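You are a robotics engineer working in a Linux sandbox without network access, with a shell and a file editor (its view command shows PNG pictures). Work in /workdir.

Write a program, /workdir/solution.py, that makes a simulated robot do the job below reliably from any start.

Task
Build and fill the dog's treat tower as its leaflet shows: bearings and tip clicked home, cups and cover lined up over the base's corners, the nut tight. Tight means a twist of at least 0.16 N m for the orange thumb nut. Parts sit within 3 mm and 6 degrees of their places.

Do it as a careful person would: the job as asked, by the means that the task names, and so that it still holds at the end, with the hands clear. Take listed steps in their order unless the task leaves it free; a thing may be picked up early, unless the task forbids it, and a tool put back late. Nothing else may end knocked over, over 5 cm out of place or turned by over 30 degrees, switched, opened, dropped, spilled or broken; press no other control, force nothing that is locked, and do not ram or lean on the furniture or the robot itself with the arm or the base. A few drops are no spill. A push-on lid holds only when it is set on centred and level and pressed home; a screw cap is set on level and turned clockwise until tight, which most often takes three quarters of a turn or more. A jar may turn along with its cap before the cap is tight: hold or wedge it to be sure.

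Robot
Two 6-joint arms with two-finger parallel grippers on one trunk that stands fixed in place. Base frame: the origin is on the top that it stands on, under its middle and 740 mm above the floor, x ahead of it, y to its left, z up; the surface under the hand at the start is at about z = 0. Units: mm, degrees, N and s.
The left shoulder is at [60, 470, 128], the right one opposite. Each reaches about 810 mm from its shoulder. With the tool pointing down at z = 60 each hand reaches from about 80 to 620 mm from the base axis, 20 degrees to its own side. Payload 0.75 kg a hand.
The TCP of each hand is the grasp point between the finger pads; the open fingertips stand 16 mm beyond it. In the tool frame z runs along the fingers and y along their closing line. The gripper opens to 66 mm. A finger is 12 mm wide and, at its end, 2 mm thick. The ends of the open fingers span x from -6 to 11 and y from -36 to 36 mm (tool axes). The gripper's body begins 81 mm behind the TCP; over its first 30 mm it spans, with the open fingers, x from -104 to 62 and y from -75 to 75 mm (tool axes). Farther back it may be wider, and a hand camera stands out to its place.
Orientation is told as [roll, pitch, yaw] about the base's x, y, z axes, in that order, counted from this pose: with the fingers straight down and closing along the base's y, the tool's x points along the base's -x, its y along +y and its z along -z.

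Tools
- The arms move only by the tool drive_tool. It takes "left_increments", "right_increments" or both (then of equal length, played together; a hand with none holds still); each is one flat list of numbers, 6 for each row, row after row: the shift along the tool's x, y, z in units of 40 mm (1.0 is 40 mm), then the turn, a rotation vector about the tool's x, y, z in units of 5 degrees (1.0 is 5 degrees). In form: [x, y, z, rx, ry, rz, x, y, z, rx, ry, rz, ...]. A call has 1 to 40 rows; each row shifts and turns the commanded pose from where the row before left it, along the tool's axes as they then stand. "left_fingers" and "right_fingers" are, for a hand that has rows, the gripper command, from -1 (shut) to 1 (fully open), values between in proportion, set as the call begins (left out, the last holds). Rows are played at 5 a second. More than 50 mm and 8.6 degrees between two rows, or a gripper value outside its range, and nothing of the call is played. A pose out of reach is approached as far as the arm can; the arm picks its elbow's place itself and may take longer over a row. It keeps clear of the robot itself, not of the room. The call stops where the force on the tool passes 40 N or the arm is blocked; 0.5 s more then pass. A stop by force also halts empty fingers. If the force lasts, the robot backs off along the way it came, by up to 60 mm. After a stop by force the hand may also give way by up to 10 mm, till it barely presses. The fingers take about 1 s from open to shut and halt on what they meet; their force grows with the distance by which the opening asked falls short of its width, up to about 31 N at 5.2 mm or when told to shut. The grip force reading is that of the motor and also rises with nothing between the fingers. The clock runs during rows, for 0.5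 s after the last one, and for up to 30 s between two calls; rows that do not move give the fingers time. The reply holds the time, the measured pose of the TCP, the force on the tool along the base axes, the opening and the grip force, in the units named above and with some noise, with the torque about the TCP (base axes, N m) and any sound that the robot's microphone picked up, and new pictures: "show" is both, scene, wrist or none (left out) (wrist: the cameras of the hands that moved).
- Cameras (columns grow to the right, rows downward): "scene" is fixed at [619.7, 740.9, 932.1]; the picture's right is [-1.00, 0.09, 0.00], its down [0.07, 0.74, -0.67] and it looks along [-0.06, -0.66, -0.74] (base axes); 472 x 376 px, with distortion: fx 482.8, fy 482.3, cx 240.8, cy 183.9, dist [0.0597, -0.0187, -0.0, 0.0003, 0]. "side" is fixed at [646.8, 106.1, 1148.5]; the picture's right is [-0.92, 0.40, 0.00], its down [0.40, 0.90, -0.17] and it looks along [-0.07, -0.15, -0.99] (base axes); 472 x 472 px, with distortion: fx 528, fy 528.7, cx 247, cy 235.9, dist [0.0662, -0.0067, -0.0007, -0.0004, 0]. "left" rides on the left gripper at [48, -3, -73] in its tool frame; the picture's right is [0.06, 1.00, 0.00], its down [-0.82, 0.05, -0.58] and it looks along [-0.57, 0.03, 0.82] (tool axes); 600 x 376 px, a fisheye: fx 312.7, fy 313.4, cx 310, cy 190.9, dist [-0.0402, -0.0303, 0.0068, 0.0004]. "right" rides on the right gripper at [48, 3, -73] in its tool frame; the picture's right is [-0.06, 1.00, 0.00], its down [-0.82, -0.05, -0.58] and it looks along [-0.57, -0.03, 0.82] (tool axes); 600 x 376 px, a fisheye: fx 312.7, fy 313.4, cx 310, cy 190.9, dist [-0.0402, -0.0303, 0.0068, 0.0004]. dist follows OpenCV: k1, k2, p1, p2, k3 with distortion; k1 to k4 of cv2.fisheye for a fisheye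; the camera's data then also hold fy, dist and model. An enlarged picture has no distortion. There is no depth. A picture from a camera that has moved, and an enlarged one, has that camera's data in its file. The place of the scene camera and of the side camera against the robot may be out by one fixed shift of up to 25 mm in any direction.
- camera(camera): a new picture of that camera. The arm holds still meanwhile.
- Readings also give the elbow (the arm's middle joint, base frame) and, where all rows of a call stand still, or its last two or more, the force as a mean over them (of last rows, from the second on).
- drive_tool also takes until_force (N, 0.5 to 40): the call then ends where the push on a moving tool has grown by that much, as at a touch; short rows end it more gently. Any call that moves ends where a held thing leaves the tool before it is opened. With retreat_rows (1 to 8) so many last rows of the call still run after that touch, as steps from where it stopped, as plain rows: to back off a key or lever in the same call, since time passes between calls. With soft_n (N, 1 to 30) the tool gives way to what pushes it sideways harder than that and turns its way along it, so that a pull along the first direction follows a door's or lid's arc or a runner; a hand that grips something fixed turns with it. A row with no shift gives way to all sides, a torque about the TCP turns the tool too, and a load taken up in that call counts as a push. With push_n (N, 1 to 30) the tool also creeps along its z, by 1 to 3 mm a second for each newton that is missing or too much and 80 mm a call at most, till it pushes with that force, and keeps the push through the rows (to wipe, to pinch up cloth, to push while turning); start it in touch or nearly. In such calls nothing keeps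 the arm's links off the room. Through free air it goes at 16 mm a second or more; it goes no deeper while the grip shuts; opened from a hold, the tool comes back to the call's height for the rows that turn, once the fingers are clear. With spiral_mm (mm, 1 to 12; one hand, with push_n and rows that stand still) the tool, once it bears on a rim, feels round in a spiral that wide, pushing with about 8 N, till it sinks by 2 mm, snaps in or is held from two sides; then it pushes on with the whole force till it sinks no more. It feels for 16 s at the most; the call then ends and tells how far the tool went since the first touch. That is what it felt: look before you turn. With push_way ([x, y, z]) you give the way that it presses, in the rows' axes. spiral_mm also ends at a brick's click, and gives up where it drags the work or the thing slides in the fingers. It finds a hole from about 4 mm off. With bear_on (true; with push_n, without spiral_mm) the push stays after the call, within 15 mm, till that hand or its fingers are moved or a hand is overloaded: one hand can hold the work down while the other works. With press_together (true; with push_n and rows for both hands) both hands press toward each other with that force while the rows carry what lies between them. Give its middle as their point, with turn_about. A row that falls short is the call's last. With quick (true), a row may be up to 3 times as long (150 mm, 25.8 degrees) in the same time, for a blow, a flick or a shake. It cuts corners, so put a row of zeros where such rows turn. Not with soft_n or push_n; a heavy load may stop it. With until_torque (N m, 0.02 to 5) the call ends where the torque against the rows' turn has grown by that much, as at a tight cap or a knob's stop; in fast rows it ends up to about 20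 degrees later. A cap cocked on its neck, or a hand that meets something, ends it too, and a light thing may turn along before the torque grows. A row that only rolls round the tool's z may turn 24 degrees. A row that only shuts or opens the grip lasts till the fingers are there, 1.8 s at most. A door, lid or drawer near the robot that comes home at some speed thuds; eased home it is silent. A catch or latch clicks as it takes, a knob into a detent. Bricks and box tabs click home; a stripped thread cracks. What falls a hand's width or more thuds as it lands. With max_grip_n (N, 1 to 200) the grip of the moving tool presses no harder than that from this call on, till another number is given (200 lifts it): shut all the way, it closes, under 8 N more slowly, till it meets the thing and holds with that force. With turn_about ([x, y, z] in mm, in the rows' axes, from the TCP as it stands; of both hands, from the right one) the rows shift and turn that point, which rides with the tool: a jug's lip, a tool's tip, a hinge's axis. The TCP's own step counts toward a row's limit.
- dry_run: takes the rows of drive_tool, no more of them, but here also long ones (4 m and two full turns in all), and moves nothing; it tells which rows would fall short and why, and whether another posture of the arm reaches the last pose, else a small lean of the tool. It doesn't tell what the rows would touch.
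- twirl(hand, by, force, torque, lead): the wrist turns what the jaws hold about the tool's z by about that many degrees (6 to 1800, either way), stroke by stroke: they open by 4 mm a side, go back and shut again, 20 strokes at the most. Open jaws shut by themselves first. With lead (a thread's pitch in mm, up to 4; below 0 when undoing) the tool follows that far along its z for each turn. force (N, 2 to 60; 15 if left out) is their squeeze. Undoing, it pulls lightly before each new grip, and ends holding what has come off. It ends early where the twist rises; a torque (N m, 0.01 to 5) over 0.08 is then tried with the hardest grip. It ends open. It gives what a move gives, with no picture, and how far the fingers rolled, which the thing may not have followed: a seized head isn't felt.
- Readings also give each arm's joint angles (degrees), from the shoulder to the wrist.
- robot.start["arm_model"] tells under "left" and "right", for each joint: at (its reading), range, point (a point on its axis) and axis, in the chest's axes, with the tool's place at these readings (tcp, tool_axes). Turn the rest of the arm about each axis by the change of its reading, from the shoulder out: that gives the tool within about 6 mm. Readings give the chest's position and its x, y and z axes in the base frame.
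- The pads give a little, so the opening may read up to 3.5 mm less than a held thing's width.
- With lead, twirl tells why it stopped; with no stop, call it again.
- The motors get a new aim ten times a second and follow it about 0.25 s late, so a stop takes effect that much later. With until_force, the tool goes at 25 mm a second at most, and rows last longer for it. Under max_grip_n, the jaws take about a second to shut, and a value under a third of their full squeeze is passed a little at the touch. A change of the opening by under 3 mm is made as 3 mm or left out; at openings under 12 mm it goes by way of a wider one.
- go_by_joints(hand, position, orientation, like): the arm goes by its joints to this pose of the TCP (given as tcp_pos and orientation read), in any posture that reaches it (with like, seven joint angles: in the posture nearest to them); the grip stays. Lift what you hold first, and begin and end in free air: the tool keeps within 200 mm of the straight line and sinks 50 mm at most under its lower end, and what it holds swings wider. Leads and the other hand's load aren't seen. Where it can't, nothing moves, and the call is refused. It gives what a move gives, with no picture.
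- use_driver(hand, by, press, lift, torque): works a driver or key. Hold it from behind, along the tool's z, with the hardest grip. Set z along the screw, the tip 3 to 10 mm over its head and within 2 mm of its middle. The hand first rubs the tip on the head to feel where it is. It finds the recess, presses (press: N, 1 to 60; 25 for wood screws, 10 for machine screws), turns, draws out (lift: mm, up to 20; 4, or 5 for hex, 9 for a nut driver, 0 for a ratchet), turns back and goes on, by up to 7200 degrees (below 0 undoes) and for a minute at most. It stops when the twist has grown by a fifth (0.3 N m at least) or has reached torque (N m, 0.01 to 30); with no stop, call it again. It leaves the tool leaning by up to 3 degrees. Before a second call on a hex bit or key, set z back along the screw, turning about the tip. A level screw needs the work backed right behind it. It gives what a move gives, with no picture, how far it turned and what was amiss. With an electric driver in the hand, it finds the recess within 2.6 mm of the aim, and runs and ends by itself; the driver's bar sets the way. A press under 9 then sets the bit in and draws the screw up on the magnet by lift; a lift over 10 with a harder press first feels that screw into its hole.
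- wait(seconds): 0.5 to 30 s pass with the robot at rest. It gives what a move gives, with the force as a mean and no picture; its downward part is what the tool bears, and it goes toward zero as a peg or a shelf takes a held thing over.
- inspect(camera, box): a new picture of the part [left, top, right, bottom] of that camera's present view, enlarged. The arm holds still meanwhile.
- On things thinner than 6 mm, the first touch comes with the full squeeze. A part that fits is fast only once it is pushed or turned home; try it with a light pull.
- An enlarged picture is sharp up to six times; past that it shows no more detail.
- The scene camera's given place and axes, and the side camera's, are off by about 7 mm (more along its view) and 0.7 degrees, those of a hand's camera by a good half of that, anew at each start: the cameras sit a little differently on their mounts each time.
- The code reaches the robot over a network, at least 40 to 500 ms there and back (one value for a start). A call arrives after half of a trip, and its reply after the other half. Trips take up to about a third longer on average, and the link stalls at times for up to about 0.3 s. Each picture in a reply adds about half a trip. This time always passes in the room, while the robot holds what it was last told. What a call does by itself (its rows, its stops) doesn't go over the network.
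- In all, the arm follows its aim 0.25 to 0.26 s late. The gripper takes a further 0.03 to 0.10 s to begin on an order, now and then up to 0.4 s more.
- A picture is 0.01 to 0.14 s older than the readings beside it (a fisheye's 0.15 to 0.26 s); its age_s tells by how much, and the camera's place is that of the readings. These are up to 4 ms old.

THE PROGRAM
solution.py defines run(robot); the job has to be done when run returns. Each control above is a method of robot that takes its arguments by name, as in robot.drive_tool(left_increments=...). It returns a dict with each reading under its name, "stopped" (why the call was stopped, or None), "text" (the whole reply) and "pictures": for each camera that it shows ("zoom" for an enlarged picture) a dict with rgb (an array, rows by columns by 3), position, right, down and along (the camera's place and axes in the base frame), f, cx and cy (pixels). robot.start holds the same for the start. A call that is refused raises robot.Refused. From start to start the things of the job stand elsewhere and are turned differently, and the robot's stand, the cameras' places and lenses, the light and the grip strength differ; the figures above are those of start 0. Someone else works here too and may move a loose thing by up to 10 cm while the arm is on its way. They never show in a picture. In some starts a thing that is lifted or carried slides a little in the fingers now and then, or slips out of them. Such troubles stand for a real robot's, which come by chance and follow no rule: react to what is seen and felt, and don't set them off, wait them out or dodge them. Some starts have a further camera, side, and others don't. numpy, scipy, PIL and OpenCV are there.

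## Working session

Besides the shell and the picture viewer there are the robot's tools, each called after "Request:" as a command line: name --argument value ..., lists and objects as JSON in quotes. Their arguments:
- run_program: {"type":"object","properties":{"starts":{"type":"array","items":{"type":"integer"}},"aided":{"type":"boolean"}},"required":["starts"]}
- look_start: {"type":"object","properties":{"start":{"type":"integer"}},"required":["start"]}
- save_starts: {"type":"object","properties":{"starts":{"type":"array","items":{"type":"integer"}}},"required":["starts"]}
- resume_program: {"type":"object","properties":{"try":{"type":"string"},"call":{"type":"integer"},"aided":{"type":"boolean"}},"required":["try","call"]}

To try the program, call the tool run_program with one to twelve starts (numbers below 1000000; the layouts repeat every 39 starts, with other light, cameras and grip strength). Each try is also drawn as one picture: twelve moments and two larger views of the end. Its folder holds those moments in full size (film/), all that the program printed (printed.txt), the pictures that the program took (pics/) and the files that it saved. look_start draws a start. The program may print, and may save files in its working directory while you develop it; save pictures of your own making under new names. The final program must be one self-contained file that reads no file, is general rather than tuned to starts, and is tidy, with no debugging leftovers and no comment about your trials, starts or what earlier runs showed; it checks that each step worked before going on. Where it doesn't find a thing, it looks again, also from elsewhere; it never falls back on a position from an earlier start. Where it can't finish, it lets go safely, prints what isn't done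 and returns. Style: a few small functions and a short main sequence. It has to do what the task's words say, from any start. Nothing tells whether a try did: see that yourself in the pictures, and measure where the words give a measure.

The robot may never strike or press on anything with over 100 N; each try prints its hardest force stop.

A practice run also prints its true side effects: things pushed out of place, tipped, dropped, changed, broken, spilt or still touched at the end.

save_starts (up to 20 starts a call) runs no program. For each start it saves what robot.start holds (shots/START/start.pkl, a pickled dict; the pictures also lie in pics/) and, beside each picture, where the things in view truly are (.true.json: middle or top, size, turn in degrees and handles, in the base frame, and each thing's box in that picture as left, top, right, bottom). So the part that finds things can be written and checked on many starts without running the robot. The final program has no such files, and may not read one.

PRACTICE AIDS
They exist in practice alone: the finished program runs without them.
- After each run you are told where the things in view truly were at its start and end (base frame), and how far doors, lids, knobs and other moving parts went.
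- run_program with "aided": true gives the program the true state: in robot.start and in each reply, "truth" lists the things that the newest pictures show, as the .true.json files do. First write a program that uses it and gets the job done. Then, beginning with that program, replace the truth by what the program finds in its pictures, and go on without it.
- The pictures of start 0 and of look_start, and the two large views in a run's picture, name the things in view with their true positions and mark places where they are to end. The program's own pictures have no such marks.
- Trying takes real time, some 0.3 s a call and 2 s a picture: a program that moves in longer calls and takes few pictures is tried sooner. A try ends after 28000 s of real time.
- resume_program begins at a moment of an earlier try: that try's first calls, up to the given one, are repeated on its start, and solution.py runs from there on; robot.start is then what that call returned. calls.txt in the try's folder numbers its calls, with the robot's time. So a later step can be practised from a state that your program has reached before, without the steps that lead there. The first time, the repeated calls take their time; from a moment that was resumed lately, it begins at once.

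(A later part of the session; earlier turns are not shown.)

```bash
cd /workdir && sed -n 433,790p solution.py
```

```text
# ---------------------------------------------------------------- arms

FINGERS_DOWN = np.diag([-1.0, 1.0, -1.0])
SIX = [0, 1, 3, 4, 5, 6]
TIP = 16.0                  # from the TCP to the fingers' ends
WRIST = 200.0               # from the wrist to the TCP
STRETCH = 592.0             # from the shoulder to the wrist, at the most
OPEN = 66.0
CLEAR = 185.0               # a height of the TCP at which what it carries clears the rod
STIFFNESS = np.array([43, 265, 227, 40, 140, 40])    # of the joints, in N m to the radian
# how large an arm's errors may be: its stand's pose in the map (6), its joints' zeros (6), their sag (3)
ERRORS = np.r_[25, 25, 4, np.radians([0.3, 0.3, 1.5] + [1.5] * 6 + [1.0] * 3)]


def hand_axes(heading, lean):
    """The tool pointing down, then leant so that the fingers point toward heading. The jaws close level."""
    return turn("ZY", heading, -lean) @ FINGERS_DOWN


class Arm:
    """One arm, moved in the frame of the map, with its joints' friction and errors allowed for."""

    def __init__(self, robot, name):
        self.robot, self.name = robot, name
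        model = robot.start["arm_model"][name]
        chest = np.array(robot.start["chest position"])
        self.side = 1 if name == "left" else -1
        self.zero, self.range = np.radians(model["at"])[SIX], np.radians(model["range"])[SIX]
        self.points, self.axes = np.array(model["point"])[SIX] + chest, np.array(model["axis"])[SIX]
        self.rest = frame(np.array(model["tcp"]) + chest, squared(model["tool_axes"]))
        self.errors = np.zeros(15)
        self.sightings, self.clicked = [], False
        self.note(robot.start)
        self.lens = View(robot.start["pictures"][name], None)
        self.mount = self.told_mount = inv(self.chain(self.q)[0]) @ camera_frame(self.lens.picture)
        self.hold = self.span = None    # the held part's frame in the tool's frame, and the opening on it
        self.source = self.other = None     # where the held part lay, and the other arm
        self.aim, self.way = self.q, np.zeros(6)
        self.reset()

    def chain(self, q):
        """The tool's frame at joint angles q, its Jacobian and the joints' places."""
        T, axes, points = np.eye(4), [], []
        for axis, point, angle in zip(self.axes, self.points, q - self.zero):
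            axes.append(T[:3, :3] @ axis)
            points.append(T[:3, :3] @ point + T[:3, 3])
            R = cv2.Rodrigues(axis / norm(axis) * angle)[0]
            T = T @ frame(point - R @ point, R)
        T, axes, points = T @ self.rest, np.array(axes), np.array(points)
        return T, np.vstack([np.cross(axes, T[:3, 3] - points).T, axes.T]), points

    def modelled(self, q, errors):
        levers = self.chain(q)[1][2, [1, 2, 4]] / 500
        bent = q + errors[6:12]
        bent[[1, 2, 4]] += errors[12:] * levers
        return nudged(np.eye(4), errors[:6]) @ self.chain(bent)[0]

    def pose_at(self, q):
        return self.modelled(q, self.errors)

    def find_fingers(self):
        """Finds the camera's place on the hand from the open fingers in its pictures."""
        mount, shape = Pose(self.told_mount, (4, 4, 4, 0.2, 0.2, 0.2)), finger_shape(OPEN)
        sights = [(View(view.picture, mount), shape, Pose(np.eye(4))) for _, view in self.sightings]
        fit(sights, (8, 6, 5, 4, 3, 2, 1, 0.7, 0.7))
        self.mount = mount.T

    def learn(self):
        """Fits the arm's errors to where its camera has been seen to be."""
        noise = np.r_[[0.7] * 3, np.radians([0.2] * 3)]

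        def misses(x):
            gaps = [gap(self.modelled(q, x * ERRORS), view.T @ inv(self.mount)) for q, view in self.sightings]
            return np.r_[x, np.ravel(gaps / noise)]

        result = least_squares(misses, self.errors / ERRORS, loss="soft_l1", f_scale=2)
        self.errors = result.x * ERRORS

    def tie(self, q, pose):
        """Puts a camera's pose where the arm's errors have it, and lets it move with them."""
        pose.T = self.modelled(q, self.errors) @ self.mount
        pose.doubt, pose.sway = (0.5, 0.5, 0.5, 0.1, 0.1, 0.1), np.zeros((6, 30))
        for k, change in enumerate(np.diag(ERRORS) / 100):
            pose.sway[:, k + 15 * (self.side > 0)] = 100 * gap(pose.T, self.modelled(q, self.errors + change) @ self.mount)

    def solve(self, T, q):
        """Joint angles near q that bring the tool to T, or None."""
        for _ in range(40):
            step = np.linalg.solve(self.chain(q)[1], gap(self.pose_at(q), T))
            q = q + step * min(1, 0.25 / max(np.abs(step).max(), 1e-9))
            if np.abs(step).max() < 2e-5:
                return q if ((q > self.range[:, 0]) & (q < self.range[:, 1])).all() else None
        return None

    def note(self, reply):
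        """Takes in a reply's readings. The tool's pose is told more finely than the joints."""
        name = self.name
        told = frame(reply[name + "_tcp_pos"], turn("xyz", *reply[name + "_orientation"]) @ FINGERS_DOWN)
        q = np.radians(reply[name + "_joint angles"])[SIX]
        T, jacobian, _ = self.chain(q)
        weight = np.r_[np.full(3, 1 / 0.08), np.full(3, 1 / np.radians(0.04))]
        rows = np.vstack([jacobian * weight[:, None], np.eye(6) / np.radians(0.05)])
        self.q = q + np.linalg.lstsq(rows, np.r_[gap(T, told) * weight, np.zeros(6)], rcond=None)[0]
        self.width, self.force = reply[name + "_width"], np.array(reply[name + "_force"])
        self.reply = reply
        heard = "".join(line for line in reply["text"].splitlines() if line.startswith("heard"))
        self.clicked = (self.clicked or "snap" in heard) and "pop" not in heard

    @property
    def T(self):
        return self.pose_at(self.q)

    def lead(self, q, way):
        """How far each joint's aim has to be ahead of it to carry it against friction (way: -1 to 1)."""
        points = self.chain(q)[2]
        reach = norm((points[4] - points[1])[:2])
        rising = np.array([0.11, -0.0006 * reach, -0.15, 0.21, 0.04, 0.05])
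        falling = np.array([-0.11, -0.0041 * reach, -0.88, -0.12, -0.28, -0.05])
        return np.radians((rising + falling) / 2 + way * (rising - falling) / 2)

    def reset(self):
        """Sets the motors' aim, which rows only add to, so that the arm stays where it is."""
        aim = self.q + self.lead(self.q, 0)
        T = self.chain(aim)[0]
        orientation = Rotation.from_matrix(T[:3, :3] @ FINGERS_DOWN).as_euler("xyz", degrees=True)
        with suppress(self.robot.Refused):
            self.note(self.robot.go_by_joints(hand=self.name, position=T[:3, 3].tolist(), orientation=orientation.tolist(),
                                              like=self.reply[self.name + "_joint angles"]))
            self.aim, self.way = aim, np.zeros(6)

    def play(self, aims, still=1, **options):
        """Sends joint aims as rows of drive_tool."""
        rows, T = [], self.chain(self.aim)[0]
        for aim in aims:
            step = gap(T, self.chain(aim)[0])
            parts = int(max(norm(step[:3]) / 48, np.degrees(norm(step[3:])) / 8.3)) + 1
            for _ in range(parts):
                rows.append(np.r_[step[:3] @ T[:3, :3] / 40, np.degrees(step[3:] @ T[:3, :3]) / 5] / parts)
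                T = nudged(T, step / parts)
        rows += [np.zeros(6)] * still
        self.aim = aims[-1] if len(aims) else self.aim
        for first in range(0, len(rows), 40):
            increments = {self.name + "_increments": np.ravel(rows[first:first + 40]).tolist()}
            self.note(self.robot.drive_tool(**increments, **options))
            stopped = self.reply["stopped"]
            if stopped:
                self.other.note(self.reply)
                self.other.reset()
                self.reset()
            if self.hold is not None and (self.width < self.span - 4 or "left the tool" in (stopped or "")):
                lost, self.hold = self.T @ self.hold, None
                raise Slipped(lost)
            if stopped:
                return False
        return True

    def track(self, goals, pace):
        """Joint angles along straight lines through the goals, pace mm to a row."""
        q, T, path = self.q, self.T, []
        for goal in goals:
            step = gap(T, goal)
            parts = int(max(norm(step[:3]), 250 * norm(step[3:])) / pace) + 1
            for _ in range(parts):
                T = nudged(T, step / parts)
                q = self.solve(T, q)
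                if q is None:
                    raise Trouble(f"the {self.name} hand can't reach {np.round(T[:3, 3])}")
                path.append(q)
        return path

    def move(self, *goals, pace=25, **options):
        """Moves through the goals. Tells whether it got through without a stop."""
        aims, last, way = [], self.q, np.zeros(6)
        for q in self.track(goals, pace):
            way = np.clip(way * (way * (q - last) > 0) + (q - last) / np.radians(0.06), -1, 1)
            if np.abs(way - self.way)[:3].max() > 0.5:
                aims.append(last + self.lead(last, 0.85 * way))
            aims.append(q + self.lead(q, way))
            self.way, last = way, q
        return self.play(aims, **options)

    def push(self, q, force, **options):
        """Stays at the joint angles q and bears down with this force, through the joints' springs."""
        self.way = np.zeros(6)
        aim = q + self.lead(q, self.way) - force * self.chain(q)[1][2] / 1000 / STIFFNESS
        return self.play(np.linspace(self.aim, aim, 2 + int(np.degrees(np.abs(aim - self.aim).max()) / 0.6))[1:], **options)

    def relax(self):
        self.push(self.q, 0)

    def heading_to(self, place):
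        x, y = (place - self.points[0])[:2]
        return np.degrees(np.arctan2(y, x))

    def reaches(self, T):
        """Whether the tool gets to T with the elbow still a little bent."""
        wrist = apply(inv(nudged(np.eye(4), self.errors[:6])) @ T, (0, 0, -WRIST))
        return norm(wrist - self.points[1]) < STRETCH

    def facing(self, target, swing, lean, distance, above=0.3):
        """The tool's frame that has the target that far from the camera, a little above its picture's middle."""
        for lean in range(lean, 50):
            axes = hand_axes(self.heading_to(target) + swing, lean)
            T = frame(target - axes @ apply(self.mount, distance * np.array([0, -np.sin(above), np.cos(above)])), axes)
            if self.reaches(T):
                break
        return T

    def raised(self, T):
        """T brought up to a height that clears everything, and in as far as the arm needs."""
        T, inward = lifted(T, max(0, CLEAR - T[2, 3])), turn("z", self.heading_to(T[:3, 3])) @ (-2, 0, 0)
        for _ in range(100):
            T = T if self.reaches(T) else frame(T[:3, 3] + inward, T[:3, :3])
        return T

    def travel(self, goal, **options):
        detour = [self.raised(self.T), self.raised(goal)] if norm(gap(self.T, goal)[:2]) > 10 else []
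        return self.move(*detour, goal, pace=35, **options)

    def park(self):
        self.travel(frame((340, 400 * self.side, 240), hand_axes(-10 * self.side, 10)))

    def fingers(self, width, force=200, still=3):
        options = {self.name + "_fingers": float(np.clip(width / 33 - 1, -1, 1)), "max_grip_n": force}
        self.push(self.q, 0, still=still, **options)
        return self.width


# ---------------------------------------------------------------- the bench: both arms, the cameras and a map of the parts

SMALL = ["nut", "tip"] + 3 * ["bearing", "liver", "spinach", "oat"]
ROUND_BASE = ((0, 22, 270), (25, 30, 225), (-45, 38, 225), (0, 32, 220))    # swings, leans and distances to look from


def outline_of(parts, margin=0.0):
    """Points that enclose some parts."""
    points = np.vstack([apply(part.T, np.vstack(part.shape.solids)) for part in parts])
    return np.vstack([points + margin * step for step in (*np.eye(3), *-np.eye(3))])


def large_parts(view):
    return share_out([part for kind in LOBED for part in candidates(view, kind)], LOBED)


def adjust(views, parts, reaches):
    """Fits the parts' places and the cameras' poses to all views at once."""
    for part in parts:
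        part.doubt = (8, 8, 0, 0, 0, 8)
    fit([sight for view in views for sight in in_view(view, parts)], reaches)
    for part in parts:
        part.doubt = FIXED


class Bench:
    def __init__(self, robot):
        self.robot = robot
        self.arms = self.left, self.right = Arm(robot, "left"), Arm(robot, "right")
        self.left.other, self.right.other = self.right, self.left
        self.loose, self.tower = [], []

    @property
    def base(self):
        return self.tower[0]

    def picture(self, camera, view, points=None):
        """A new picture from the camera that the view stands for, enlarged to some points if these are given."""
        if points is None:
            return View(self.robot.camera(camera=camera)["pictures"][camera], view.pose)
        pixels = view.project(points)
        low, high = np.clip(pixels.min(0), 0, view.size - 24), np.clip(pixels.max(0), 24, view.size)
        box = np.r_[np.minimum(low, high - 24), high].round().astype(int).tolist()
        return View(self.robot.inspect(camera=camera, box=box)["pictures"]["zoom"], view.pose)

    def hand_view(self, arm, points=None):
        arm.lens.pose = Pose(arm.T @ arm.mount)
        return self.picture(arm.name, arm.lens, points)

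    def look(self, arm, target, swing, lean, distance):
        """Takes the hand's camera to a target and returns its view."""
        arm.travel(arm.facing(np.array(target), swing * arm.side, lean, distance), still=3)
        return self.hand_view(arm)

    def survey(self):
        """Maps the parts, and with them both arms' errors."""
        for arm in self.arms:
            arm.park()
        views = self.overview()
        self.tower = self.tower or [self.seek_base(self.left)]
        for arm in self.arms:
            if sum(self.visit(arm, self.base, *stop) for stop in ROUND_BASE) < 2:
                raise Trouble(f"the {arm.name} hand's camera doesn't find the base")
            arm.park()
        self.loose += self.search(self.right, set(LOBED) - {part.kind for part in self.tower + self.loose})
        self.loose = [part for part in self.loose if self.visit(self.right, part, 0, 12, 220)]
        self.right.park()
        self.refine(views)
        self.loose += self.search(self.left, SMALL)

    def overview(self):
        """Maps the large parts that the scene camera shows, if it shows the base well. Returns its views of them."""
        picture = self.robot.camera(camera="scene")["pictures"]["scene"]
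        whole = View(picture, Pose(camera_frame(picture)))
        parts = large_parts(whole)
        self.tower = [part for part in parts if part.kind == "base" and part.score > 0.5]
        if not self.tower:
            return []
        self.loose, whole.pose.doubt = [part for part in parts if part is not self.base], (15, 15, 15, 1, 1, 1)
        views = [self.picture("scene", whole, outline_of([part], 20)) for part in parts]
        adjust(views, parts, (8, 6, 4, 3, 2, 1.5, 1))
        return views

    def seek_base(self, arm):
        """Looks for the base with a hand's camera, from one place after another."""
        for y in (0, -80, 80, 160):
            for x in (490, 560):
                for part in large_parts(self.look(arm, (x, y, BOARD), 0, 8, 290)):
                    if part.kind == "base" and part.score > 0.25:
                        return part
        raise Trouble("the base is not to be found")

    def visit(self, arm, part, swing, lean, distance):
        """Looks at a mapped part to learn the arm's errors. Tells whether the part was there."""
        view = self.look(arm, part.middle, swing, lean, distance)
        view.pose.T = nudged(view.pose.T, gap(match(view, part.shape, part.T, 20 if arm.sightings else 70)[1], part.T))
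        view.pose.doubt = (15, 15, 15, 4, 4, 4)
        score = fit([(view, part.shape, part)], (10, 7, 5, 3, 2))[0]
        if score > 0.4:
            fit(in_view(view, self.tower + self.loose), (7, 5, 3, 2, 1.5, 1))
            arm.sightings.append((arm.q, view))
            arm.find_fingers()
            arm.learn()
        return score > 0.4

    def refine(self, views):
        """Fits the map and both arms' errors to these views and all that the hands have taken."""
        for reach in (7, 4):
            for arm in self.arms:
                for q, view in arm.sightings:
                    arm.tie(q, view.pose)
            taken = [view for arm in self.arms for _, view in arm.sightings]
            adjust(views + taken, self.tower + self.loose, (reach, 4, 3, 2, 1.5, 1, 1))
            for arm in self.arms:
                arm.learn()

    def search(self, arm, wanted):
        """Looks over the arm's half of the board for parts, and again from elsewhere if some are not found."""
        views, found = [], []
        for swing, distance in ((0, 260), (-25, 300)):
            if len(found) < len(wanted):
                targets = [self.base.T[:3, 3] + (x, y * arm.side, 0) for y in (120, 280) for x in (-50, 95)]
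                views += [self.look(arm, target, swing, 8, distance) for target in targets]
                arm.park()
                found = self.spot(arm, views, wanted)
        return found

    def spot(self, arm, views, wanted):
```

Request:
run_program --starts '[3000,3001,3002,3003,3004,3005,3006,3007,3008,3009,3010,3011]'

```text
start 3000: the program ran to its end; ended at 1706 s after 897 calls; force stops 0; side effects: none; picture: runs/048_start3000/film.png
truly, at the start (base frame, mm): cup tier middle [551.0, -220.0, 19.0], turned 90.0 degrees; liver treat middle [575.0, 145.0, 17.0], turned 90.0 degrees; liver treat middle [520.0, 205.0, 17.0], turned 140.0 degrees; liver treat middle [465.0, 265.0, 17.0], turned -170.0 degrees; cup tier middle [405.0, -365.0, 19.0], turned 90.0 degrees; spinach treat middle [520.0, 145.0, 17.0], turned 115.0 degrees; spinach treat middle [465.0, 205.0, 17.0], turned 165.0 degrees; spinach treat middle [575.0, 265.0, 17.0], turned -145.0 degrees; cup tier middle [551.0, -365.0, 19.0], turned 90.0 degrees; oat treat middle [465.0, 145.0, 17.0], turned 140.0 degrees; oat treat middle [575.0, 205.0, 17.0], turned -170.0 degrees; oat treat middle [520.0, 265.0, 17.0], turned -120.0 degrees; treat tower cover middle [405.0, -220.0, 17.0], turned 90.0 degrees; skate bearing middle [380.0, 130.0, 19.0], turned 90.0 degrees; skate bearing middle [380.0, 190.0, 19.0], turned 90.0 degrees; skate bearing middle [380.0, 250.0, 19.0], turned 90.0 degrees
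truly, at the end (base frame, mm): cup tier middle [443.0, -58.0, 31.0], turned 89.0 degrees; liver treat middle [478.0, -101.0, 32.0], turned 67.0 degrees; liver treat middle [478.0, -18.0, 32.0], turned 143.0 degrees; liver treat middle [407.0, -58.0, 32.0], turned -164.0 degrees; cup tier middle [443.0, -59.0, 52.0], turned 89.0 degrees; spinach treat middle [478.0, -101.0, 53.0], turned 105.0 degrees; spinach treat middle [478.0, -17.0, 53.0], turned -179.0 degrees; spinach treat middle [407.0, -56.0, 53.0], turned -164.0 degrees; cup tier middle [443.0, -58.0, 73.0], turned 89.0 degrees; oat treat middle [477.0, -99.0, 74.0], turned 141.0 degrees; oat treat middle [479.0, -17.0, 74.0], turned 176.0 degrees; oat treat middle [406.0, -58.0, 74.0], turned -125.0 degrees; treat tower cover middle [443.0, -58.0, 92.0], turned 89.0 degrees; skate bearing middle [455.0, -59.0, 39.0], turned 125.0 degrees; skate bearing middle [455.0, -59.0, 60.0], turned 125.0 degrees; skate bearing middle [455.0, -59.0, 81.0], turned 112.0 degrees
the bearing has clicked home at 25.8 mm
the bearing has clicked home at 47.2 mm
the bearing has clicked home at 68.1 mm
the nut holds a twist of 0.40 N m
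the tip has clicked home at 101.9 mm
the tower is built and filled

start 3001: the program ran to its end; ended at 1373 s after 888 calls; force stops 0; side effects: none; picture: runs/048_start3001/film.png
truly, at the start (base frame, mm): cup tier middle [601.0, -170.0, 19.0], turned 90.0 degrees; liver treat middle [625.0, 195.0, 17.0], turned 90.0 degrees; liver treat middle [570.0, 255.0, 17.0], turned 140.0 degrees; liver treat middle [515.0, 315.0, 17.0], turned -170.0 degrees; cup tier middle [455.0, -315.0, 19.0], turned 90.0 degrees; spinach treat middle [570.0, 195.0, 17.0], turned 115.0 degrees; spinach treat middle [515.0, 255.0, 17.0], turned 165.0 degrees; spinach treat middle [625.0, 315.0, 17.0], turned -145.0 degrees; cup tier middle [601.0, -315.0, 19.0], turned 90.0 degrees; oat treat middle [515.0, 195.0, 17.0], turned 140.0 degrees; oat treat middle [625.0, 255.0, 17.0], turned -170.0 degrees; oat treat middle [570.0, 315.0, 17.0], turned -120.0 degrees; treat tower cover middle [455.0, -170.0, 17.0], turned 90.0 degrees; skate bearing middle [430.0, 180.0, 19.0], turned 90.0 degrees; skate bearing middle [430.0, 240.0, 19.0], turned 90.0 degrees; skate bearing middle [430.0, 300.0, 19.0], turned 90.0 degrees
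truly, at the end (base frame, mm): cup tier middle [493.0, -8.0, 31.0], turned 90.0 degrees; liver treat middle [527.0, -47.0, 32.0], turned 58.0 degrees; liver treat middle [529.0, 32.0, 32.0], turned 137.0 degrees; liver treat middle [457.0, -8.0, 32.0], turned -163.0 degrees; cup tier middle [493.0, -8.0, 52.0], turned 91.0 degrees; spinach treat middle [530.0, -50.0, 53.0], turned 97.0 degrees; spinach treat middle [526.0, 32.0, 53.0], turned 179.0 degrees; spinach treat middle [457.0, -7.0, 53.0], turned -170.0 degrees; cup tier middle [493.0, -9.0, 73.0], turned 90.0 degrees; oat treat middle [526.0, -51.0, 74.0], turned 136.0 degrees; oat treat middle [527.0, 31.0, 74.0], turned 176.0 degrees; oat treat middle [457.0, -9.0, 74.0], turned -129.0 degrees; treat tower cover middle [493.0, -9.0, 92.0], turned 91.0 degrees; skate bearing middle [505.0, -8.0, 39.0], turned 118.0 degrees; skate bearing middle [505.0, -8.0, 60.0], turned 115.0 degrees; skate bearing middle [505.0, -9.0, 81.0], turned 103.0 degrees
the bearing has clicked home at 26.1 mm
the bearing has clicked home at 47.3 mm
the bearing has clicked home at 68.4 mm
the nut holds a twist of 0.27 N m
the tip has clicked home at 102.1 mm
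the tower is built and filled

start 3002: the program ran to its end; ended at 327 s after 187 calls; force stops 0; side effects: none; picture: runs/048_start3002/film.png
truly, at the start (base frame, mm): cup tier middle [601.0, -170.0, 19.0], turned 90.0 degrees; liver treat middle [625.0, 195.0, 17.0], turned 90.0 degrees; liver treat middle [570.0, 255.0, 17.0], turned 140.0 degrees; liver treat middle [515.0, 315.0, 17.0], turned -170.0 degrees; cup tier middle [455.0, -315.0, 19.0], turned 90.0 degrees; spinach treat middle [570.0, 195.0, 17.0], turned 115.0 degrees; spinach treat middle [515.0, 255.0, 17.0], turned 165.0 degrees; spinach treat middle [625.0, 315.0, 17.0], turned -145.0 degrees; cup tier middle [601.0, -315.0, 19.0], turned 90.0 degrees; oat treat middle [515.0, 195.0, 17.0], turned 140.0 degrees; oat treat middle [625.0, 255.0, 17.0], turned -170.0 degrees; oat treat middle [570.0, 315.0, 17.0], turned -120.0 degrees; treat tower cover middle [455.0, -170.0, 17.0], turned 90.0 degrees; skate bearing middle [430.0, 180.0, 19.0], turned 90.0 degrees; skate bearing middle [430.0, 240.0, 19.0], turned 90.0 degrees; skate bearing middle [430.0, 300.0, 19.0], turned 90.0 degrees
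truly, at the end (base frame, mm): cup tier middle [492.0, -9.0, 31.0], turned 90.0 degrees; liver treat middle [625.0, 195.0, 17.0], turned 90.0 degrees; liver treat middle [570.0, 255.0, 17.0], turned 140.0 degrees; liver treat middle [515.0, 315.0, 17.0], turned -170.0 degrees; cup tier middle [455.0, -315.0, 19.0], turned 90.0 degrees; spinach treat middle [570.0, 195.0, 17.0], turned 115.0 degrees; spinach treat middle [515.0, 255.0, 17.0], turned 165.0 degrees; spinach treat middle [625.0, 315.0, 17.0], turned -145.0 degrees; cup tier middle [601.0, -315.0, 19.0], turned 90.0 degrees; oat treat middle [515.0, 195.0, 17.0], turned 140.0 degrees; oat treat middle [625.0, 255.0, 17.0], turned -170.0 degrees; oat treat middle [570.0, 315.0, 17.0], turned -120.0 degrees; treat tower cover middle [455.0, -170.0, 17.0], turned 90.0 degrees; skate bearing middle [504.0, -9.0, 40.0], turned 113.0 degrees; skate bearing middle [430.0, 240.0, 19.0], turned 90.0 degrees; skate bearing middle [430.0, 300.0, 19.0], turned 90.0 degrees
stopped: the bearing doesn't click home. Not done: teal tier's bearing, liver treats, yellow tier, yellow tier's bearing, spinach treats, pink tier, pink tier's bearing, oat treats, cover, nut, tip

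start 3003: the program ran to its end; ended at 1377 s after 919 calls; force stops 0; side effects: none; picture: runs/048_start3003/film.png
truly, at the start (base frame, mm): cup tier middle [601.0, -170.0, 19.0], turned 90.0 degrees; liver treat middle [625.0, 195.0, 17.0], turned 90.0 degrees; liver treat middle [570.0, 255.0, 17.0], turned 140.0 degrees; liver treat middle [515.0, 315.0, 17.0], turned -170.0 degrees; cup tier middle [455.0, -315.0, 19.0], turned 90.0 degrees; spinach treat middle [570.0, 195.0, 17.0], turned 115.0 degrees; spinach treat middle [515.0, 255.0, 17.0], turned 165.0 degrees; spinach treat middle [625.0, 315.0, 17.0], turned -145.0 degrees; cup tier middle [601.0, -315.0, 19.0], turned 90.0 degrees; oat treat middle [515.0, 195.0, 17.0], turned 140.0 degrees; oat treat middle [625.0, 255.0, 17.0], turned -170.0 degrees; oat treat middle [570.0, 315.0, 17.0], turned -120.0 degrees; treat tower cover middle [455.0, -170.0, 17.0], turned 90.0 degrees; skate bearing middle [430.0, 180.0, 19.0], turned 90.0 degrees; skate bearing middle [430.0, 240.0, 19.0], turned 90.0 degrees; skate bearing middle [430.0, 300.0, 19.0], turned 90.0 degrees
truly, at the end (base frame, mm): cup tier middle [493.0, -9.0, 31.0], turned 90.0 degrees; liver treat middle [529.0, -51.0, 32.0], turned 57.0 degrees; liver treat middle [528.0, 32.0, 32.0], turned 137.0 degrees; liver treat middle [457.0, -10.0, 32.0], turned -166.0 degrees; cup tier middle [493.0, -9.0, 52.0], turned 89.0 degrees; spinach treat middle [528.0, -50.0, 53.0], turned 94.0 degrees; spinach treat middle [529.0, 32.0, 53.0], turned -178.0 degrees; spinach treat middle [456.0, -8.0, 53.0], turned -168.0 degrees; cup tier middle [493.0, -9.0, 73.0], turned 90.0 degrees; oat treat middle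 [530.0, -53.0, 74.0], turned 135.0 degrees; oat treat middle [529.0, 33.0, 74.0], turned 173.0 degrees; oat treat middle [455.0, -10.0, 74.0], turned -130.0 degrees; treat tower cover middle [493.0, -9.0, 92.0], turned 90.0 degrees; skate bearing middle [505.0, -9.0, 39.0], turned 116.0 degrees; skate bearing middle [505.0, -9.0, 60.0], turned 108.0 degrees; skate bearing middle [505.0, -9.0, 81.0], turned 99.0 degrees
the bearing has clicked home at 26.1 mm
the bearing has clicked home at 47.2 mm
the bearing has clicked home at 68.4 mm
the nut holds a twist of 0.32 N m
the tip has clicked home at 102.4 mm
the tower is built and filled

start 3004: the program ran to its end; ended at 1471 s after 904 calls; force stops 0; side effects: none; picture: runs/048_start3004/film.png
truly, at the start (base frame, mm): cup tier middle [601.0, -170.0, 19.0], turned 90.0 degrees; liver treat middle [625.0, 195.0, 17.0], turned 90.0 degrees; liver treat middle [570.0, 255.0, 17.0], turned 140.0 degrees; liver treat middle [515.0, 315.0, 17.0], turned -170.0 degrees; cup tier middle [455.0, -315.0, 19.0], turned 90.0 degrees; spinach treat middle [570.0, 195.0, 17.0], turned 115.0 degrees; spinach treat middle [515.0, 255.0, 17.0], turned 165.0 degrees; spinach treat middle [625.0, 315.0, 17.0], turned -145.0 degrees; cup tier middle [601.0, -315.0, 19.0], turned 90.0 degrees; oat treat middle [515.0, 195.0, 17.0], turned 140.0 degrees; oat treat middle [625.0, 255.0, 17.0], turned -170.0 degrees; oat treat middle [570.0, 315.0, 17.0], turned -120.0 degrees; treat tower cover middle [455.0, -170.0, 17.0], turned 90.0 degrees; skate bearing middle [430.0, 180.0, 19.0], turned 90.0 degrees; skate bearing middle [430.0, 240.0, 19.0], turned 90.0 degrees; skate bearing middle [430.0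, 300.0, 19.0], turned 90.0 degrees
truly, at the end (base frame, mm): cup tier middle [493.0, -9.0, 31.0], turned 89.0 degrees; liver treat middle [530.0, -49.0, 32.0], turned 55.0 degrees; liver treat middle [528.0, 31.0, 32.0], turned 140.0 degrees; liver treat middle [457.0, -8.0, 32.0], turned -170.0 degrees; cup tier middle [493.0, -9.0, 52.0], turned 90.0 degrees; spinach treat middle [530.0, -52.0, 52.0], turned 98.0 degrees; spinach treat middle [528.0, 33.0, 53.0], turned -179.0 degrees; spinach treat middle [457.0, -9.0, 53.0], turned -170.0 degrees; cup tier middle [493.0, -9.0, 73.0], turned 90.0 degrees; oat treat middle [528.0, -52.0, 73.0], turned 136.0 degrees; oat treat middle [528.0, 33.0, 74.0], turned 175.0 degrees; oat treat middle [456.0, -9.0, 74.0], turned -129.0 degrees; treat tower cover middle [493.0, -9.0, 92.0], turned 90.0 degrees; skate bearing middle [505.0, -9.0, 39.0], turned 114.0 degrees; skate bearing middle [505.0, -9.0, 60.0], turned 104.0 degrees; skate bearing middle [505.0, -9.0, 81.0], turned 99.0 degrees
the bearing has clicked home at 26.1 mm
the bearing has clicked home at 47.2 mm
the bearing has clicked home at 68.2 mm
the nut holds a twist of 0.29 N m
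the tip has clicked home at 102.2 mm
the tower is built and filled

start 3005: the program ran to its end; ended at 627 s after 435 calls; force stops 0; side effects: none; picture: runs/048_start3005/film.png
truly, at the start (base frame, mm): cup tier middle [601.0, -170.0, 19.0], turned 90.0 degrees; liver treat middle [625.0, 195.0, 17.0], turned 90.0 degrees; liver treat middle [570.0, 255.0, 17.0], turned 140.0 degrees; liver treat middle [515.0, 315.0, 17.0], turned -170.0 degrees; cup tier middle [455.0, -315.0, 19.0], turned 90.0 degrees; spinach treat middle [570.0, 195.0, 17.0], turned 115.0 degrees; spinach treat middle [515.0, 255.0, 17.0], turned 165.0 degrees; spinach treat middle [625.0, 315.0, 17.0], turned -145.0 degrees; cup tier middle [601.0, -315.0, 19.0], turned 90.0 degrees; oat treat middle [515.0, 195.0, 17.0], turned 140.0 degrees; oat treat middle [625.0, 255.0, 17.0], turned -170.0 degrees; oat treat middle [570.0, 315.0, 17.0], turned -120.0 degrees; treat tower cover middle [455.0, -170.0, 17.0], turned 90.0 degrees; skate bearing middle [430.0, 180.0, 19.0], turned 90.0 degrees; skate bearing middle [430.0, 240.0, 19.0], turned 90.0 degrees; skate bearing middle [430.0, 300.0, 19.0], turned 90.0 degrees
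truly, at the end (base frame, mm): cup tier middle [492.0, -9.0, 31.0], turned 90.0 degrees; liver treat middle [528.0, -50.0, 32.0], turned 48.0 degrees; liver treat middle [527.0, 32.0, 32.0], turned 135.0 degrees; liver treat middle [455.0, -10.0, 32.0], turned -169.0 degrees; cup tier middle [492.0, -10.0, 52.0], turned 90.0 degrees; spinach treat middle [528.0, -53.0, 53.0], turned 92.0 degrees; spinach treat middle [528.0, 31.0, 53.0], turned 175.0 degrees; spinach treat middle [456.0, -9.0, 53.0], turned -177.0 degrees; cup tier middle [541.0, -220.0, 28.0], turned 78.0 degrees; oat treat middle [515.0, 195.0, 17.0], turned 140.0 degrees; oat treat middle [625.0, 255.0, 17.0], turned -170.0 degrees; oat treat middle [570.0, 315.0, 17.0], turned -120.0 degrees; treat tower cover middle [455.0, -170.0, 17.0], turned 90.0 degrees; skate bearing middle [504.0, -9.0, 39.0], turned 117.0 degrees; skate bearing middle [504.0, -10.0, 60.0], turned 109.0 degrees; skate bearing middle [430.0, 300.0, 19.0], turned 90.0 degrees
the bearing has clicked home at 26.0 mm
the bearing has clicked home at 47.2 mm
stopped: the pink part can't be brought to the tower. Not done: pink tier, pink tier's bearing, oat treats, cover, nut, tip

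start 3006: the program ran to its end; ended at 1405 s after 938 calls; force stops 0; side effects: none; picture: runs/048_start3006/film.png
truly, at the start (base frame, mm): cup tier middle [601.0, -170.0, 19.0], turned 90.0 degrees; liver treat middle [625.0, 195.0, 17.0], turned 90.0 degrees; liver treat middle [570.0, 255.0, 17.0], turned 140.0 degrees; liver treat middle [515.0, 315.0, 17.0], turned -170.0 degrees; cup tier middle [455.0, -315.0, 19.0], turned 90.0 degrees; spinach treat middle [570.0, 195.0, 17.0], turned 115.0 degrees; spinach treat middle [515.0, 255.0, 17.0], turned 165.0 degrees; spinach treat middle [625.0, 315.0, 17.0], turned -145.0 degrees; cup tier middle [601.0, -315.0, 19.0], turned 90.0 degrees; oat treat middle [515.0, 195.0, 17.0], turned 140.0 degrees; oat treat middle [625.0, 255.0, 17.0], turned -170.0 degrees; oat treat middle [570.0, 315.0, 17.0], turned -120.0 degrees; treat tower cover middle [455.0, -170.0, 17.0], turned 90.0 degrees; skate bearing middle [430.0, 180.0, 19.0], turned 90.0 degrees; skate bearing middle [430.0, 240.0, 19.0], turned 90.0 degrees; skate bearing middle [430.0, 300.0, 19.0], turned 90.0 degrees
truly, at the end (base frame, mm): cup tier middle [492.0, -9.0, 31.0], turned 89.0 degrees; liver treat middle [528.0, -51.0, 32.0], turned 90.0 degrees; liver treat middle [529.0, 31.0, 32.0], turned 140.0 degrees; liver treat middle [455.0, -9.0, 32.0], turned -167.0 degrees; cup tier middle [492.0, -9.0, 52.0], turned 90.0 degrees; spinach treat middle [527.0, -50.0, 53.0], turned 100.0 degrees; spinach treat middle [527.0, 32.0, 53.0], turned -180.0 degrees; spinach treat middle [455.0, -9.0, 53.0], turned -168.0 degrees; cup tier middle [492.0, -9.0, 73.0], turned 88.0 degrees; oat treat middle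 [525.0, -52.0, 74.0], turned 137.0 degrees; oat treat middle [527.0, 32.0, 74.0], turned 175.0 degrees; oat treat middle [456.0, -7.0, 74.0], turned -129.0 degrees; treat tower cover middle [492.0, -9.0, 92.0], turned 90.0 degrees; skate bearing middle [504.0, -9.0, 39.0], turned 117.0 degrees; skate bearing middle [504.0, -9.0, 60.0], turned 106.0 degrees; skate bearing middle [504.0, -9.0, 81.0], turned 94.0 degrees
the bearing has clicked home at 26.0 mm
the bearing has clicked home at 47.4 mm
the bearing has clicked home at 68.4 mm
the nut holds a twist of 0.32 N m
the tip has clicked home at 102.2 mm
the tower is built and filled

start 3007: the program ran to its end; ended at 1688 s after 911 calls; force stops 0; side effects: none; picture: runs/048_start3007/film.png
truly, at the start (base frame, mm): cup tier middle [601.0, -170.0, 19.0], turned 90.0 degrees; liver treat middle [625.0, 195.0, 17.0], turned 90.0 degrees; liver treat middle [570.0, 255.0, 17.0], turned 140.0 degrees; liver treat middle [515.0, 315.0, 17.0], turned -170.0 degrees; cup tier middle [455.0, -315.0, 19.0], turned 90.0 degrees; spinach treat middle [570.0, 195.0, 17.0], turned 115.0 degrees; spinach treat middle [515.0, 255.0, 17.0], turned 165.0 degrees; spinach treat middle [625.0, 315.0, 17.0], turned -145.0 degrees; cup tier middle [601.0, -315.0, 19.0], turned 90.0 degrees; oat treat middle [515.0, 195.0, 17.0], turned 140.0 degrees; oat treat middle [625.0, 255.0, 17.0], turned -170.0 degrees; oat treat middle [570.0, 315.0, 17.0], turned -120.0 degrees; treat tower cover middle [455.0, -170.0, 17.0], turned 90.0 degrees; skate bearing middle [430.0, 180.0, 19.0], turned 90.0 degrees; skate bearing middle [430.0, 240.0, 19.0], turned 90.0 degrees; skate bearing middle [430.0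, 300.0, 19.0], turned 90.0 degrees
truly, at the end (base frame, mm): cup tier middle [492.0, -9.0, 31.0], turned 89.0 degrees; liver treat middle [527.0, -50.0, 32.0], turned 55.0 degrees; liver treat middle [528.0, 31.0, 32.0], turned 134.0 degrees; liver treat middle [456.0, -8.0, 32.0], turned -167.0 degrees; cup tier middle [492.0, -9.0, 52.0], turned 88.0 degrees; spinach treat middle [527.0, -53.0, 53.0], turned 90.0 degrees; spinach treat middle [529.0, 32.0, 53.0], turned 174.0 degrees; spinach treat middle [456.0, -7.0, 53.0], turned -175.0 degrees; cup tier middle [493.0, -9.0, 73.0], turned 88.0 degrees; oat treat middle [525.0, -52.0, 74.0], turned 131.0 degrees; oat treat middle [529.0, 31.0, 74.0], turned 169.0 degrees; oat treat middle [457.0, -7.0, 74.0], turned -133.0 degrees; treat tower cover middle [493.0, -10.0, 92.0], turned 90.0 degrees; skate bearing middle [504.0, -9.0, 39.0], turned 121.0 degrees; skate bearing middle [504.0, -10.0, 60.0], turned 108.0 degrees; skate bearing middle [505.0, -10.0, 81.0], turned 93.0 degrees
the bearing has clicked home at 26.1 mm
the bearing has clicked home at 47.1 mm
the bearing has clicked home at 68.1 mm
the nut holds a twist of 0.32 N m
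the tip has clicked home at 102.0 mm
the tower is built and filled

start 3008: the program ran to its end; ended at 279 s after 159 calls; force stops 0; side effects: none; picture: runs/048_start3008/film.png
truly, at the start (base frame, mm): cup tier middle [601.0, -170.0, 19.0], turned 90.0 degrees; liver treat middle [625.0, 195.0, 17.0], turned 90.0 degrees; liver treat middle [570.0, 255.0, 17.0], turned 140.0 degrees; liver treat middle [515.0, 315.0, 17.0], turned -170.0 degrees; cup tier middle [455.0, -315.0, 19.0], turned 90.0 degrees; spinach treat middle [570.0, 195.0, 17.0], turned 115.0 degrees; spinach treat middle [515.0, 255.0, 17.0], turned 165.0 degrees; spinach treat middle [625.0, 315.0, 17.0], turned -145.0 degrees; cup tier middle [601.0, -315.0, 19.0], turned 90.0 degrees; oat treat middle [515.0, 195.0, 17.0], turned 140.0 degrees; oat treat middle [625.0, 255.0, 17.0], turned -170.0 degrees; oat treat middle [570.0, 315.0, 17.0], turned -120.0 degrees; treat tower cover middle [455.0, -170.0, 17.0], turned 90.0 degrees; skate bearing middle [430.0, 180.0, 19.0], turned 90.0 degrees; skate bearing middle [430.0, 240.0, 19.0], turned 90.0 degrees; skate bearing middle [430.0, 300.0, 19.0], turned 90.0 degrees
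truly, at the end (base frame, mm): cup tier middle [493.0, -10.0, 31.0], turned 90.0 degrees; liver treat middle [625.0, 195.0, 17.0], turned 90.0 degrees; liver treat middle [570.0, 255.0, 17.0], turned 140.0 degrees; liver treat middle [515.0, 315.0, 17.0], turned -170.0 degrees; cup tier middle [455.0, -315.0, 19.0], turned 90.0 degrees; spinach treat middle [570.0, 195.0, 17.0], turned 115.0 degrees; spinach treat middle [515.0, 255.0, 17.0], turned 165.0 degrees; spinach treat middle [625.0, 315.0, 17.0], turned -145.0 degrees; cup tier middle [601.0, -315.0, 19.0], turned 90.0 degrees; oat treat middle [515.0, 195.0, 17.0], turned 140.0 degrees; oat treat middle [625.0, 255.0, 17.0], turned -170.0 degrees; oat treat middle [570.0, 315.0, 17.0], turned -120.0 degrees; treat tower cover middle [455.0, -170.0, 17.0], turned 90.0 degrees; skate bearing middle [430.0, 180.0, 19.0], turned 90.0 degrees; skate bearing middle [430.0, 240.0, 19.0], turned 90.0 degrees; skate bearing middle [430.0, 300.0, 19.0], turned 90.0 degrees
stopped: the bearing part can't be brought to the tower. Not done: teal tier's bearing, liver treats, yellow tier, yellow tier's bearing, spinach treats, pink tier, pink tier's bearing, oat treats, cover, nut, tip

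start 3009: the program ran to its end; ended at 1689 s after 956 calls; force stops 3, the hardest at 50 N; side effects: none; picture: runs/048_start3009/film.png
truly, at the start (base frame, mm): cup tier middle [601.0, -170.0, 19.0], turned 90.0 degrees; liver treat middle [625.0, 195.0, 17.0], turned 90.0 degrees; liver treat middle [570.0, 255.0, 17.0], turned 140.0 degrees; liver treat middle [515.0, 315.0, 17.0], turned -170.0 degrees; cup tier middle [455.0, -315.0, 19.0], turned 90.0 degrees; spinach treat middle [570.0, 195.0, 17.0], turned 115.0 degrees; spinach treat middle [515.0, 255.0, 17.0], turned 165.0 degrees; spinach treat middle [625.0, 315.0, 17.0], turned -145.0 degrees; cup tier middle [601.0, -315.0, 19.0], turned 90.0 degrees; oat treat middle [515.0, 195.0, 17.0], turned 140.0 degrees; oat treat middle [625.0, 255.0, 17.0], turned -170.0 degrees; oat treat middle [570.0, 315.0, 17.0], turned -120.0 degrees; treat tower cover middle [455.0, -170.0, 17.0], turned 90.0 degrees; skate bearing middle [430.0, 180.0, 19.0], turned 90.0 degrees; skate bearing middle [430.0, 240.0, 19.0], turned 90.0 degrees; skate bearing middle [430.0, 300.0, 19.0], turned 90.0 degrees
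truly, at the end (base frame, mm): cup tier middle [495.0, -11.0, 31.0], turned 90.0 degrees; liver treat middle [534.0, -53.0, 32.0], turned 55.0 degrees; liver treat middle [531.0, 31.0, 32.0], turned 137.0 degrees; liver treat middle [458.0, -11.0, 32.0], turned -166.0 degrees; cup tier middle [495.0, -11.0, 52.0], turned 89.0 degrees; spinach treat middle [532.0, -55.0, 52.0], turned 94.0 degrees; spinach treat middle [531.0, 30.0, 52.0], turned 177.0 degrees; spinach treat middle [459.0, -10.0, 52.0], turned -172.0 degrees; cup tier middle [495.0, -10.0, 73.0], turned 84.0 degrees; oat treat middle [523.0, -56.0, 73.0], turned 126.0 degrees; oat treat middle [533.0, 26.0, 73.0], turned 169.0 degrees; oat treat middle [457.0, -8.0, 73.0], turned -136.0 degrees; treat tower cover middle [518.0, -8.0, 92.0], turned -76.0 degrees; skate bearing middle [507.0, -11.0, 39.0], turned 117.0 degrees; skate bearing middle [507.0, -11.0, 59.0], turned 109.0 degrees; skate bearing middle [506.0, -11.0, 80.0], turned 89.0 degrees
the bearing has clicked home at 25.9 mm
the bearing has clicked home at 47.3 mm
the bearing has clicked home at 68.3 mm
stopped: the cups can't be lined up. Not done: nut, tip

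start 3010: the program ran to its end; ended at 1604 s after 897 calls; force stops 0; side effects: none; picture: runs/048_start3010/film.png
truly, at the start (base frame, mm): cup tier middle [601.0, -170.0, 19.0], turned 90.0 degrees; liver treat middle [625.0, 195.0, 17.0], turned 90.0 degrees; liver treat middle [570.0, 255.0, 17.0], turned 140.0 degrees; liver treat middle [515.0, 315.0, 17.0], turned -170.0 degrees; cup tier middle [455.0, -315.0, 19.0], turned 90.0 degrees; spinach treat middle [570.0, 195.0, 17.0], turned 115.0 degrees; spinach treat middle [515.0, 255.0, 17.0], turned 165.0 degrees; spinach treat middle [625.0, 315.0, 17.0], turned -145.0 degrees; cup tier middle [601.0, -315.0, 19.0], turned 90.0 degrees; oat treat middle [515.0, 195.0, 17.0], turned 140.0 degrees; oat treat middle [625.0, 255.0, 17.0], turned -170.0 degrees; oat treat middle [570.0, 315.0, 17.0], turned -120.0 degrees; treat tower cover middle [455.0, -170.0, 17.0], turned 90.0 degrees; skate bearing middle [430.0, 180.0, 19.0], turned 90.0 degrees; skate bearing middle [430.0, 240.0, 19.0], turned 90.0 degrees; skate bearing middle [430.0, 300.0, 19.0], turned 90.0 degrees
truly, at the end (base frame, mm): cup tier middle [493.0, -10.0, 31.0], turned 90.0 degrees; liver treat middle [530.0, -51.0, 32.0], turned 46.0 degrees; liver treat middle [529.0, 32.0, 32.0], turned 139.0 degrees; liver treat middle [456.0, -10.0, 32.0], turned -167.0 degrees; cup tier middle [493.0, -9.0, 52.0], turned 90.0 degrees; spinach treat middle [528.0, -50.0, 53.0], turned 100.0 degrees; spinach treat middle [529.0, 31.0, 53.0], turned 179.0 degrees; spinach treat middle [456.0, -10.0, 52.0], turned -170.0 degrees; cup tier middle [493.0, -10.0, 73.0], turned 91.0 degrees; oat treat middle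 [528.0, -52.0, 74.0], turned 135.0 degrees; oat treat middle [528.0, 31.0, 74.0], turned 178.0 degrees; oat treat middle [457.0, -10.0, 73.0], turned -128.0 degrees; treat tower cover middle [493.0, -10.0, 92.0], turned 91.0 degrees; skate bearing middle [505.0, -10.0, 39.0], turned 117.0 degrees; skate bearing middle [505.0, -9.0, 60.0], turned 111.0 degrees; skate bearing middle [505.0, -10.0, 81.0], turned 97.0 degrees
the bearing has clicked home at 26.2 mm
the bearing has clicked home at 47.1 mm
the bearing has clicked home at 68.3 mm
the nut holds a twist of 0.30 N m
the tip has clicked home at 102.1 mm
the tower is built and filled

start 3011: the program ran to its end; ended at 1693 s after 899 calls; force stops 0; side effects: none; picture: runs/048_start3011/film.png
truly, at the start (base frame, mm): cup tier middle [601.0, -170.0, 19.0], turned 90.0 degrees; liver treat middle [625.0, 195.0, 17.0], turned 90.0 degrees; liver treat middle [570.0, 255.0, 17.0], turned 140.0 degrees; liver treat middle [515.0, 315.0, 17.0], turned -170.0 degrees; cup tier middle [455.0, -315.0, 19.0], turned 90.0 degrees; spinach treat middle [570.0, 195.0, 17.0], turned 115.0 degrees; spinach treat middle [515.0, 255.0, 17.0], turned 165.0 degrees; spinach treat middle [625.0, 315.0, 17.0], turned -145.0 degrees; cup tier middle [601.0, -315.0, 19.0], turned 90.0 degrees; oat treat middle [515.0, 195.0, 17.0], turned 140.0 degrees; oat treat middle [625.0, 255.0, 17.0], turned -170.0 degrees; oat treat middle [570.0, 315.0, 17.0], turned -120.0 degrees; treat tower cover middle [455.0, -170.0, 17.0], turned 90.0 degrees; skate bearing middle [430.0, 180.0, 19.0], turned 90.0 degrees; skate bearing middle [430.0, 240.0, 19.0], turned 90.0 degrees; skate bearing middle [430.0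, 300.0, 19.0], turned 90.0 degrees
truly, at the end (base frame, mm): cup tier middle [493.0, -10.0, 31.0], turned 89.0 degrees; liver treat middle [529.0, -52.0, 32.0], turned 54.0 degrees; liver treat middle [528.0, 30.0, 32.0], turned 136.0 degrees; liver treat middle [457.0, -10.0, 32.0], turned -168.0 degrees; cup tier middle [493.0, -10.0, 52.0], turned 89.0 degrees; spinach treat middle [527.0, -54.0, 53.0], turned 94.0 degrees; spinach treat middle [529.0, 31.0, 53.0], turned 178.0 degrees; spinach treat middle [456.0, -9.0, 53.0], turned -172.0 degrees; cup tier middle [493.0, -10.0, 73.0], turned 89.0 degrees; oat treat middle [527.0, -53.0, 73.0], turned 134.0 degrees; oat treat middle [529.0, 31.0, 74.0], turned 173.0 degrees; oat treat middle [456.0, -9.0, 74.0], turned -131.0 degrees; treat tower cover middle [493.0, -10.0, 92.0], turned 89.0 degrees; skate bearing middle [505.0, -10.0, 39.0], turned 115.0 degrees; skate bearing middle [505.0, -10.0, 60.0], turned 97.0 degrees; skate bearing middle [505.0, -10.0, 81.0], turned 98.0 degrees
the bearing has clicked home at 26.0 mm
the bearing has clicked home at 47.2 mm
the bearing has clicked home at 68.2 mm
the nut holds a twist of 0.36 N m
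the tip has clicked home at 102.2 mm
the tower is built and filled
```

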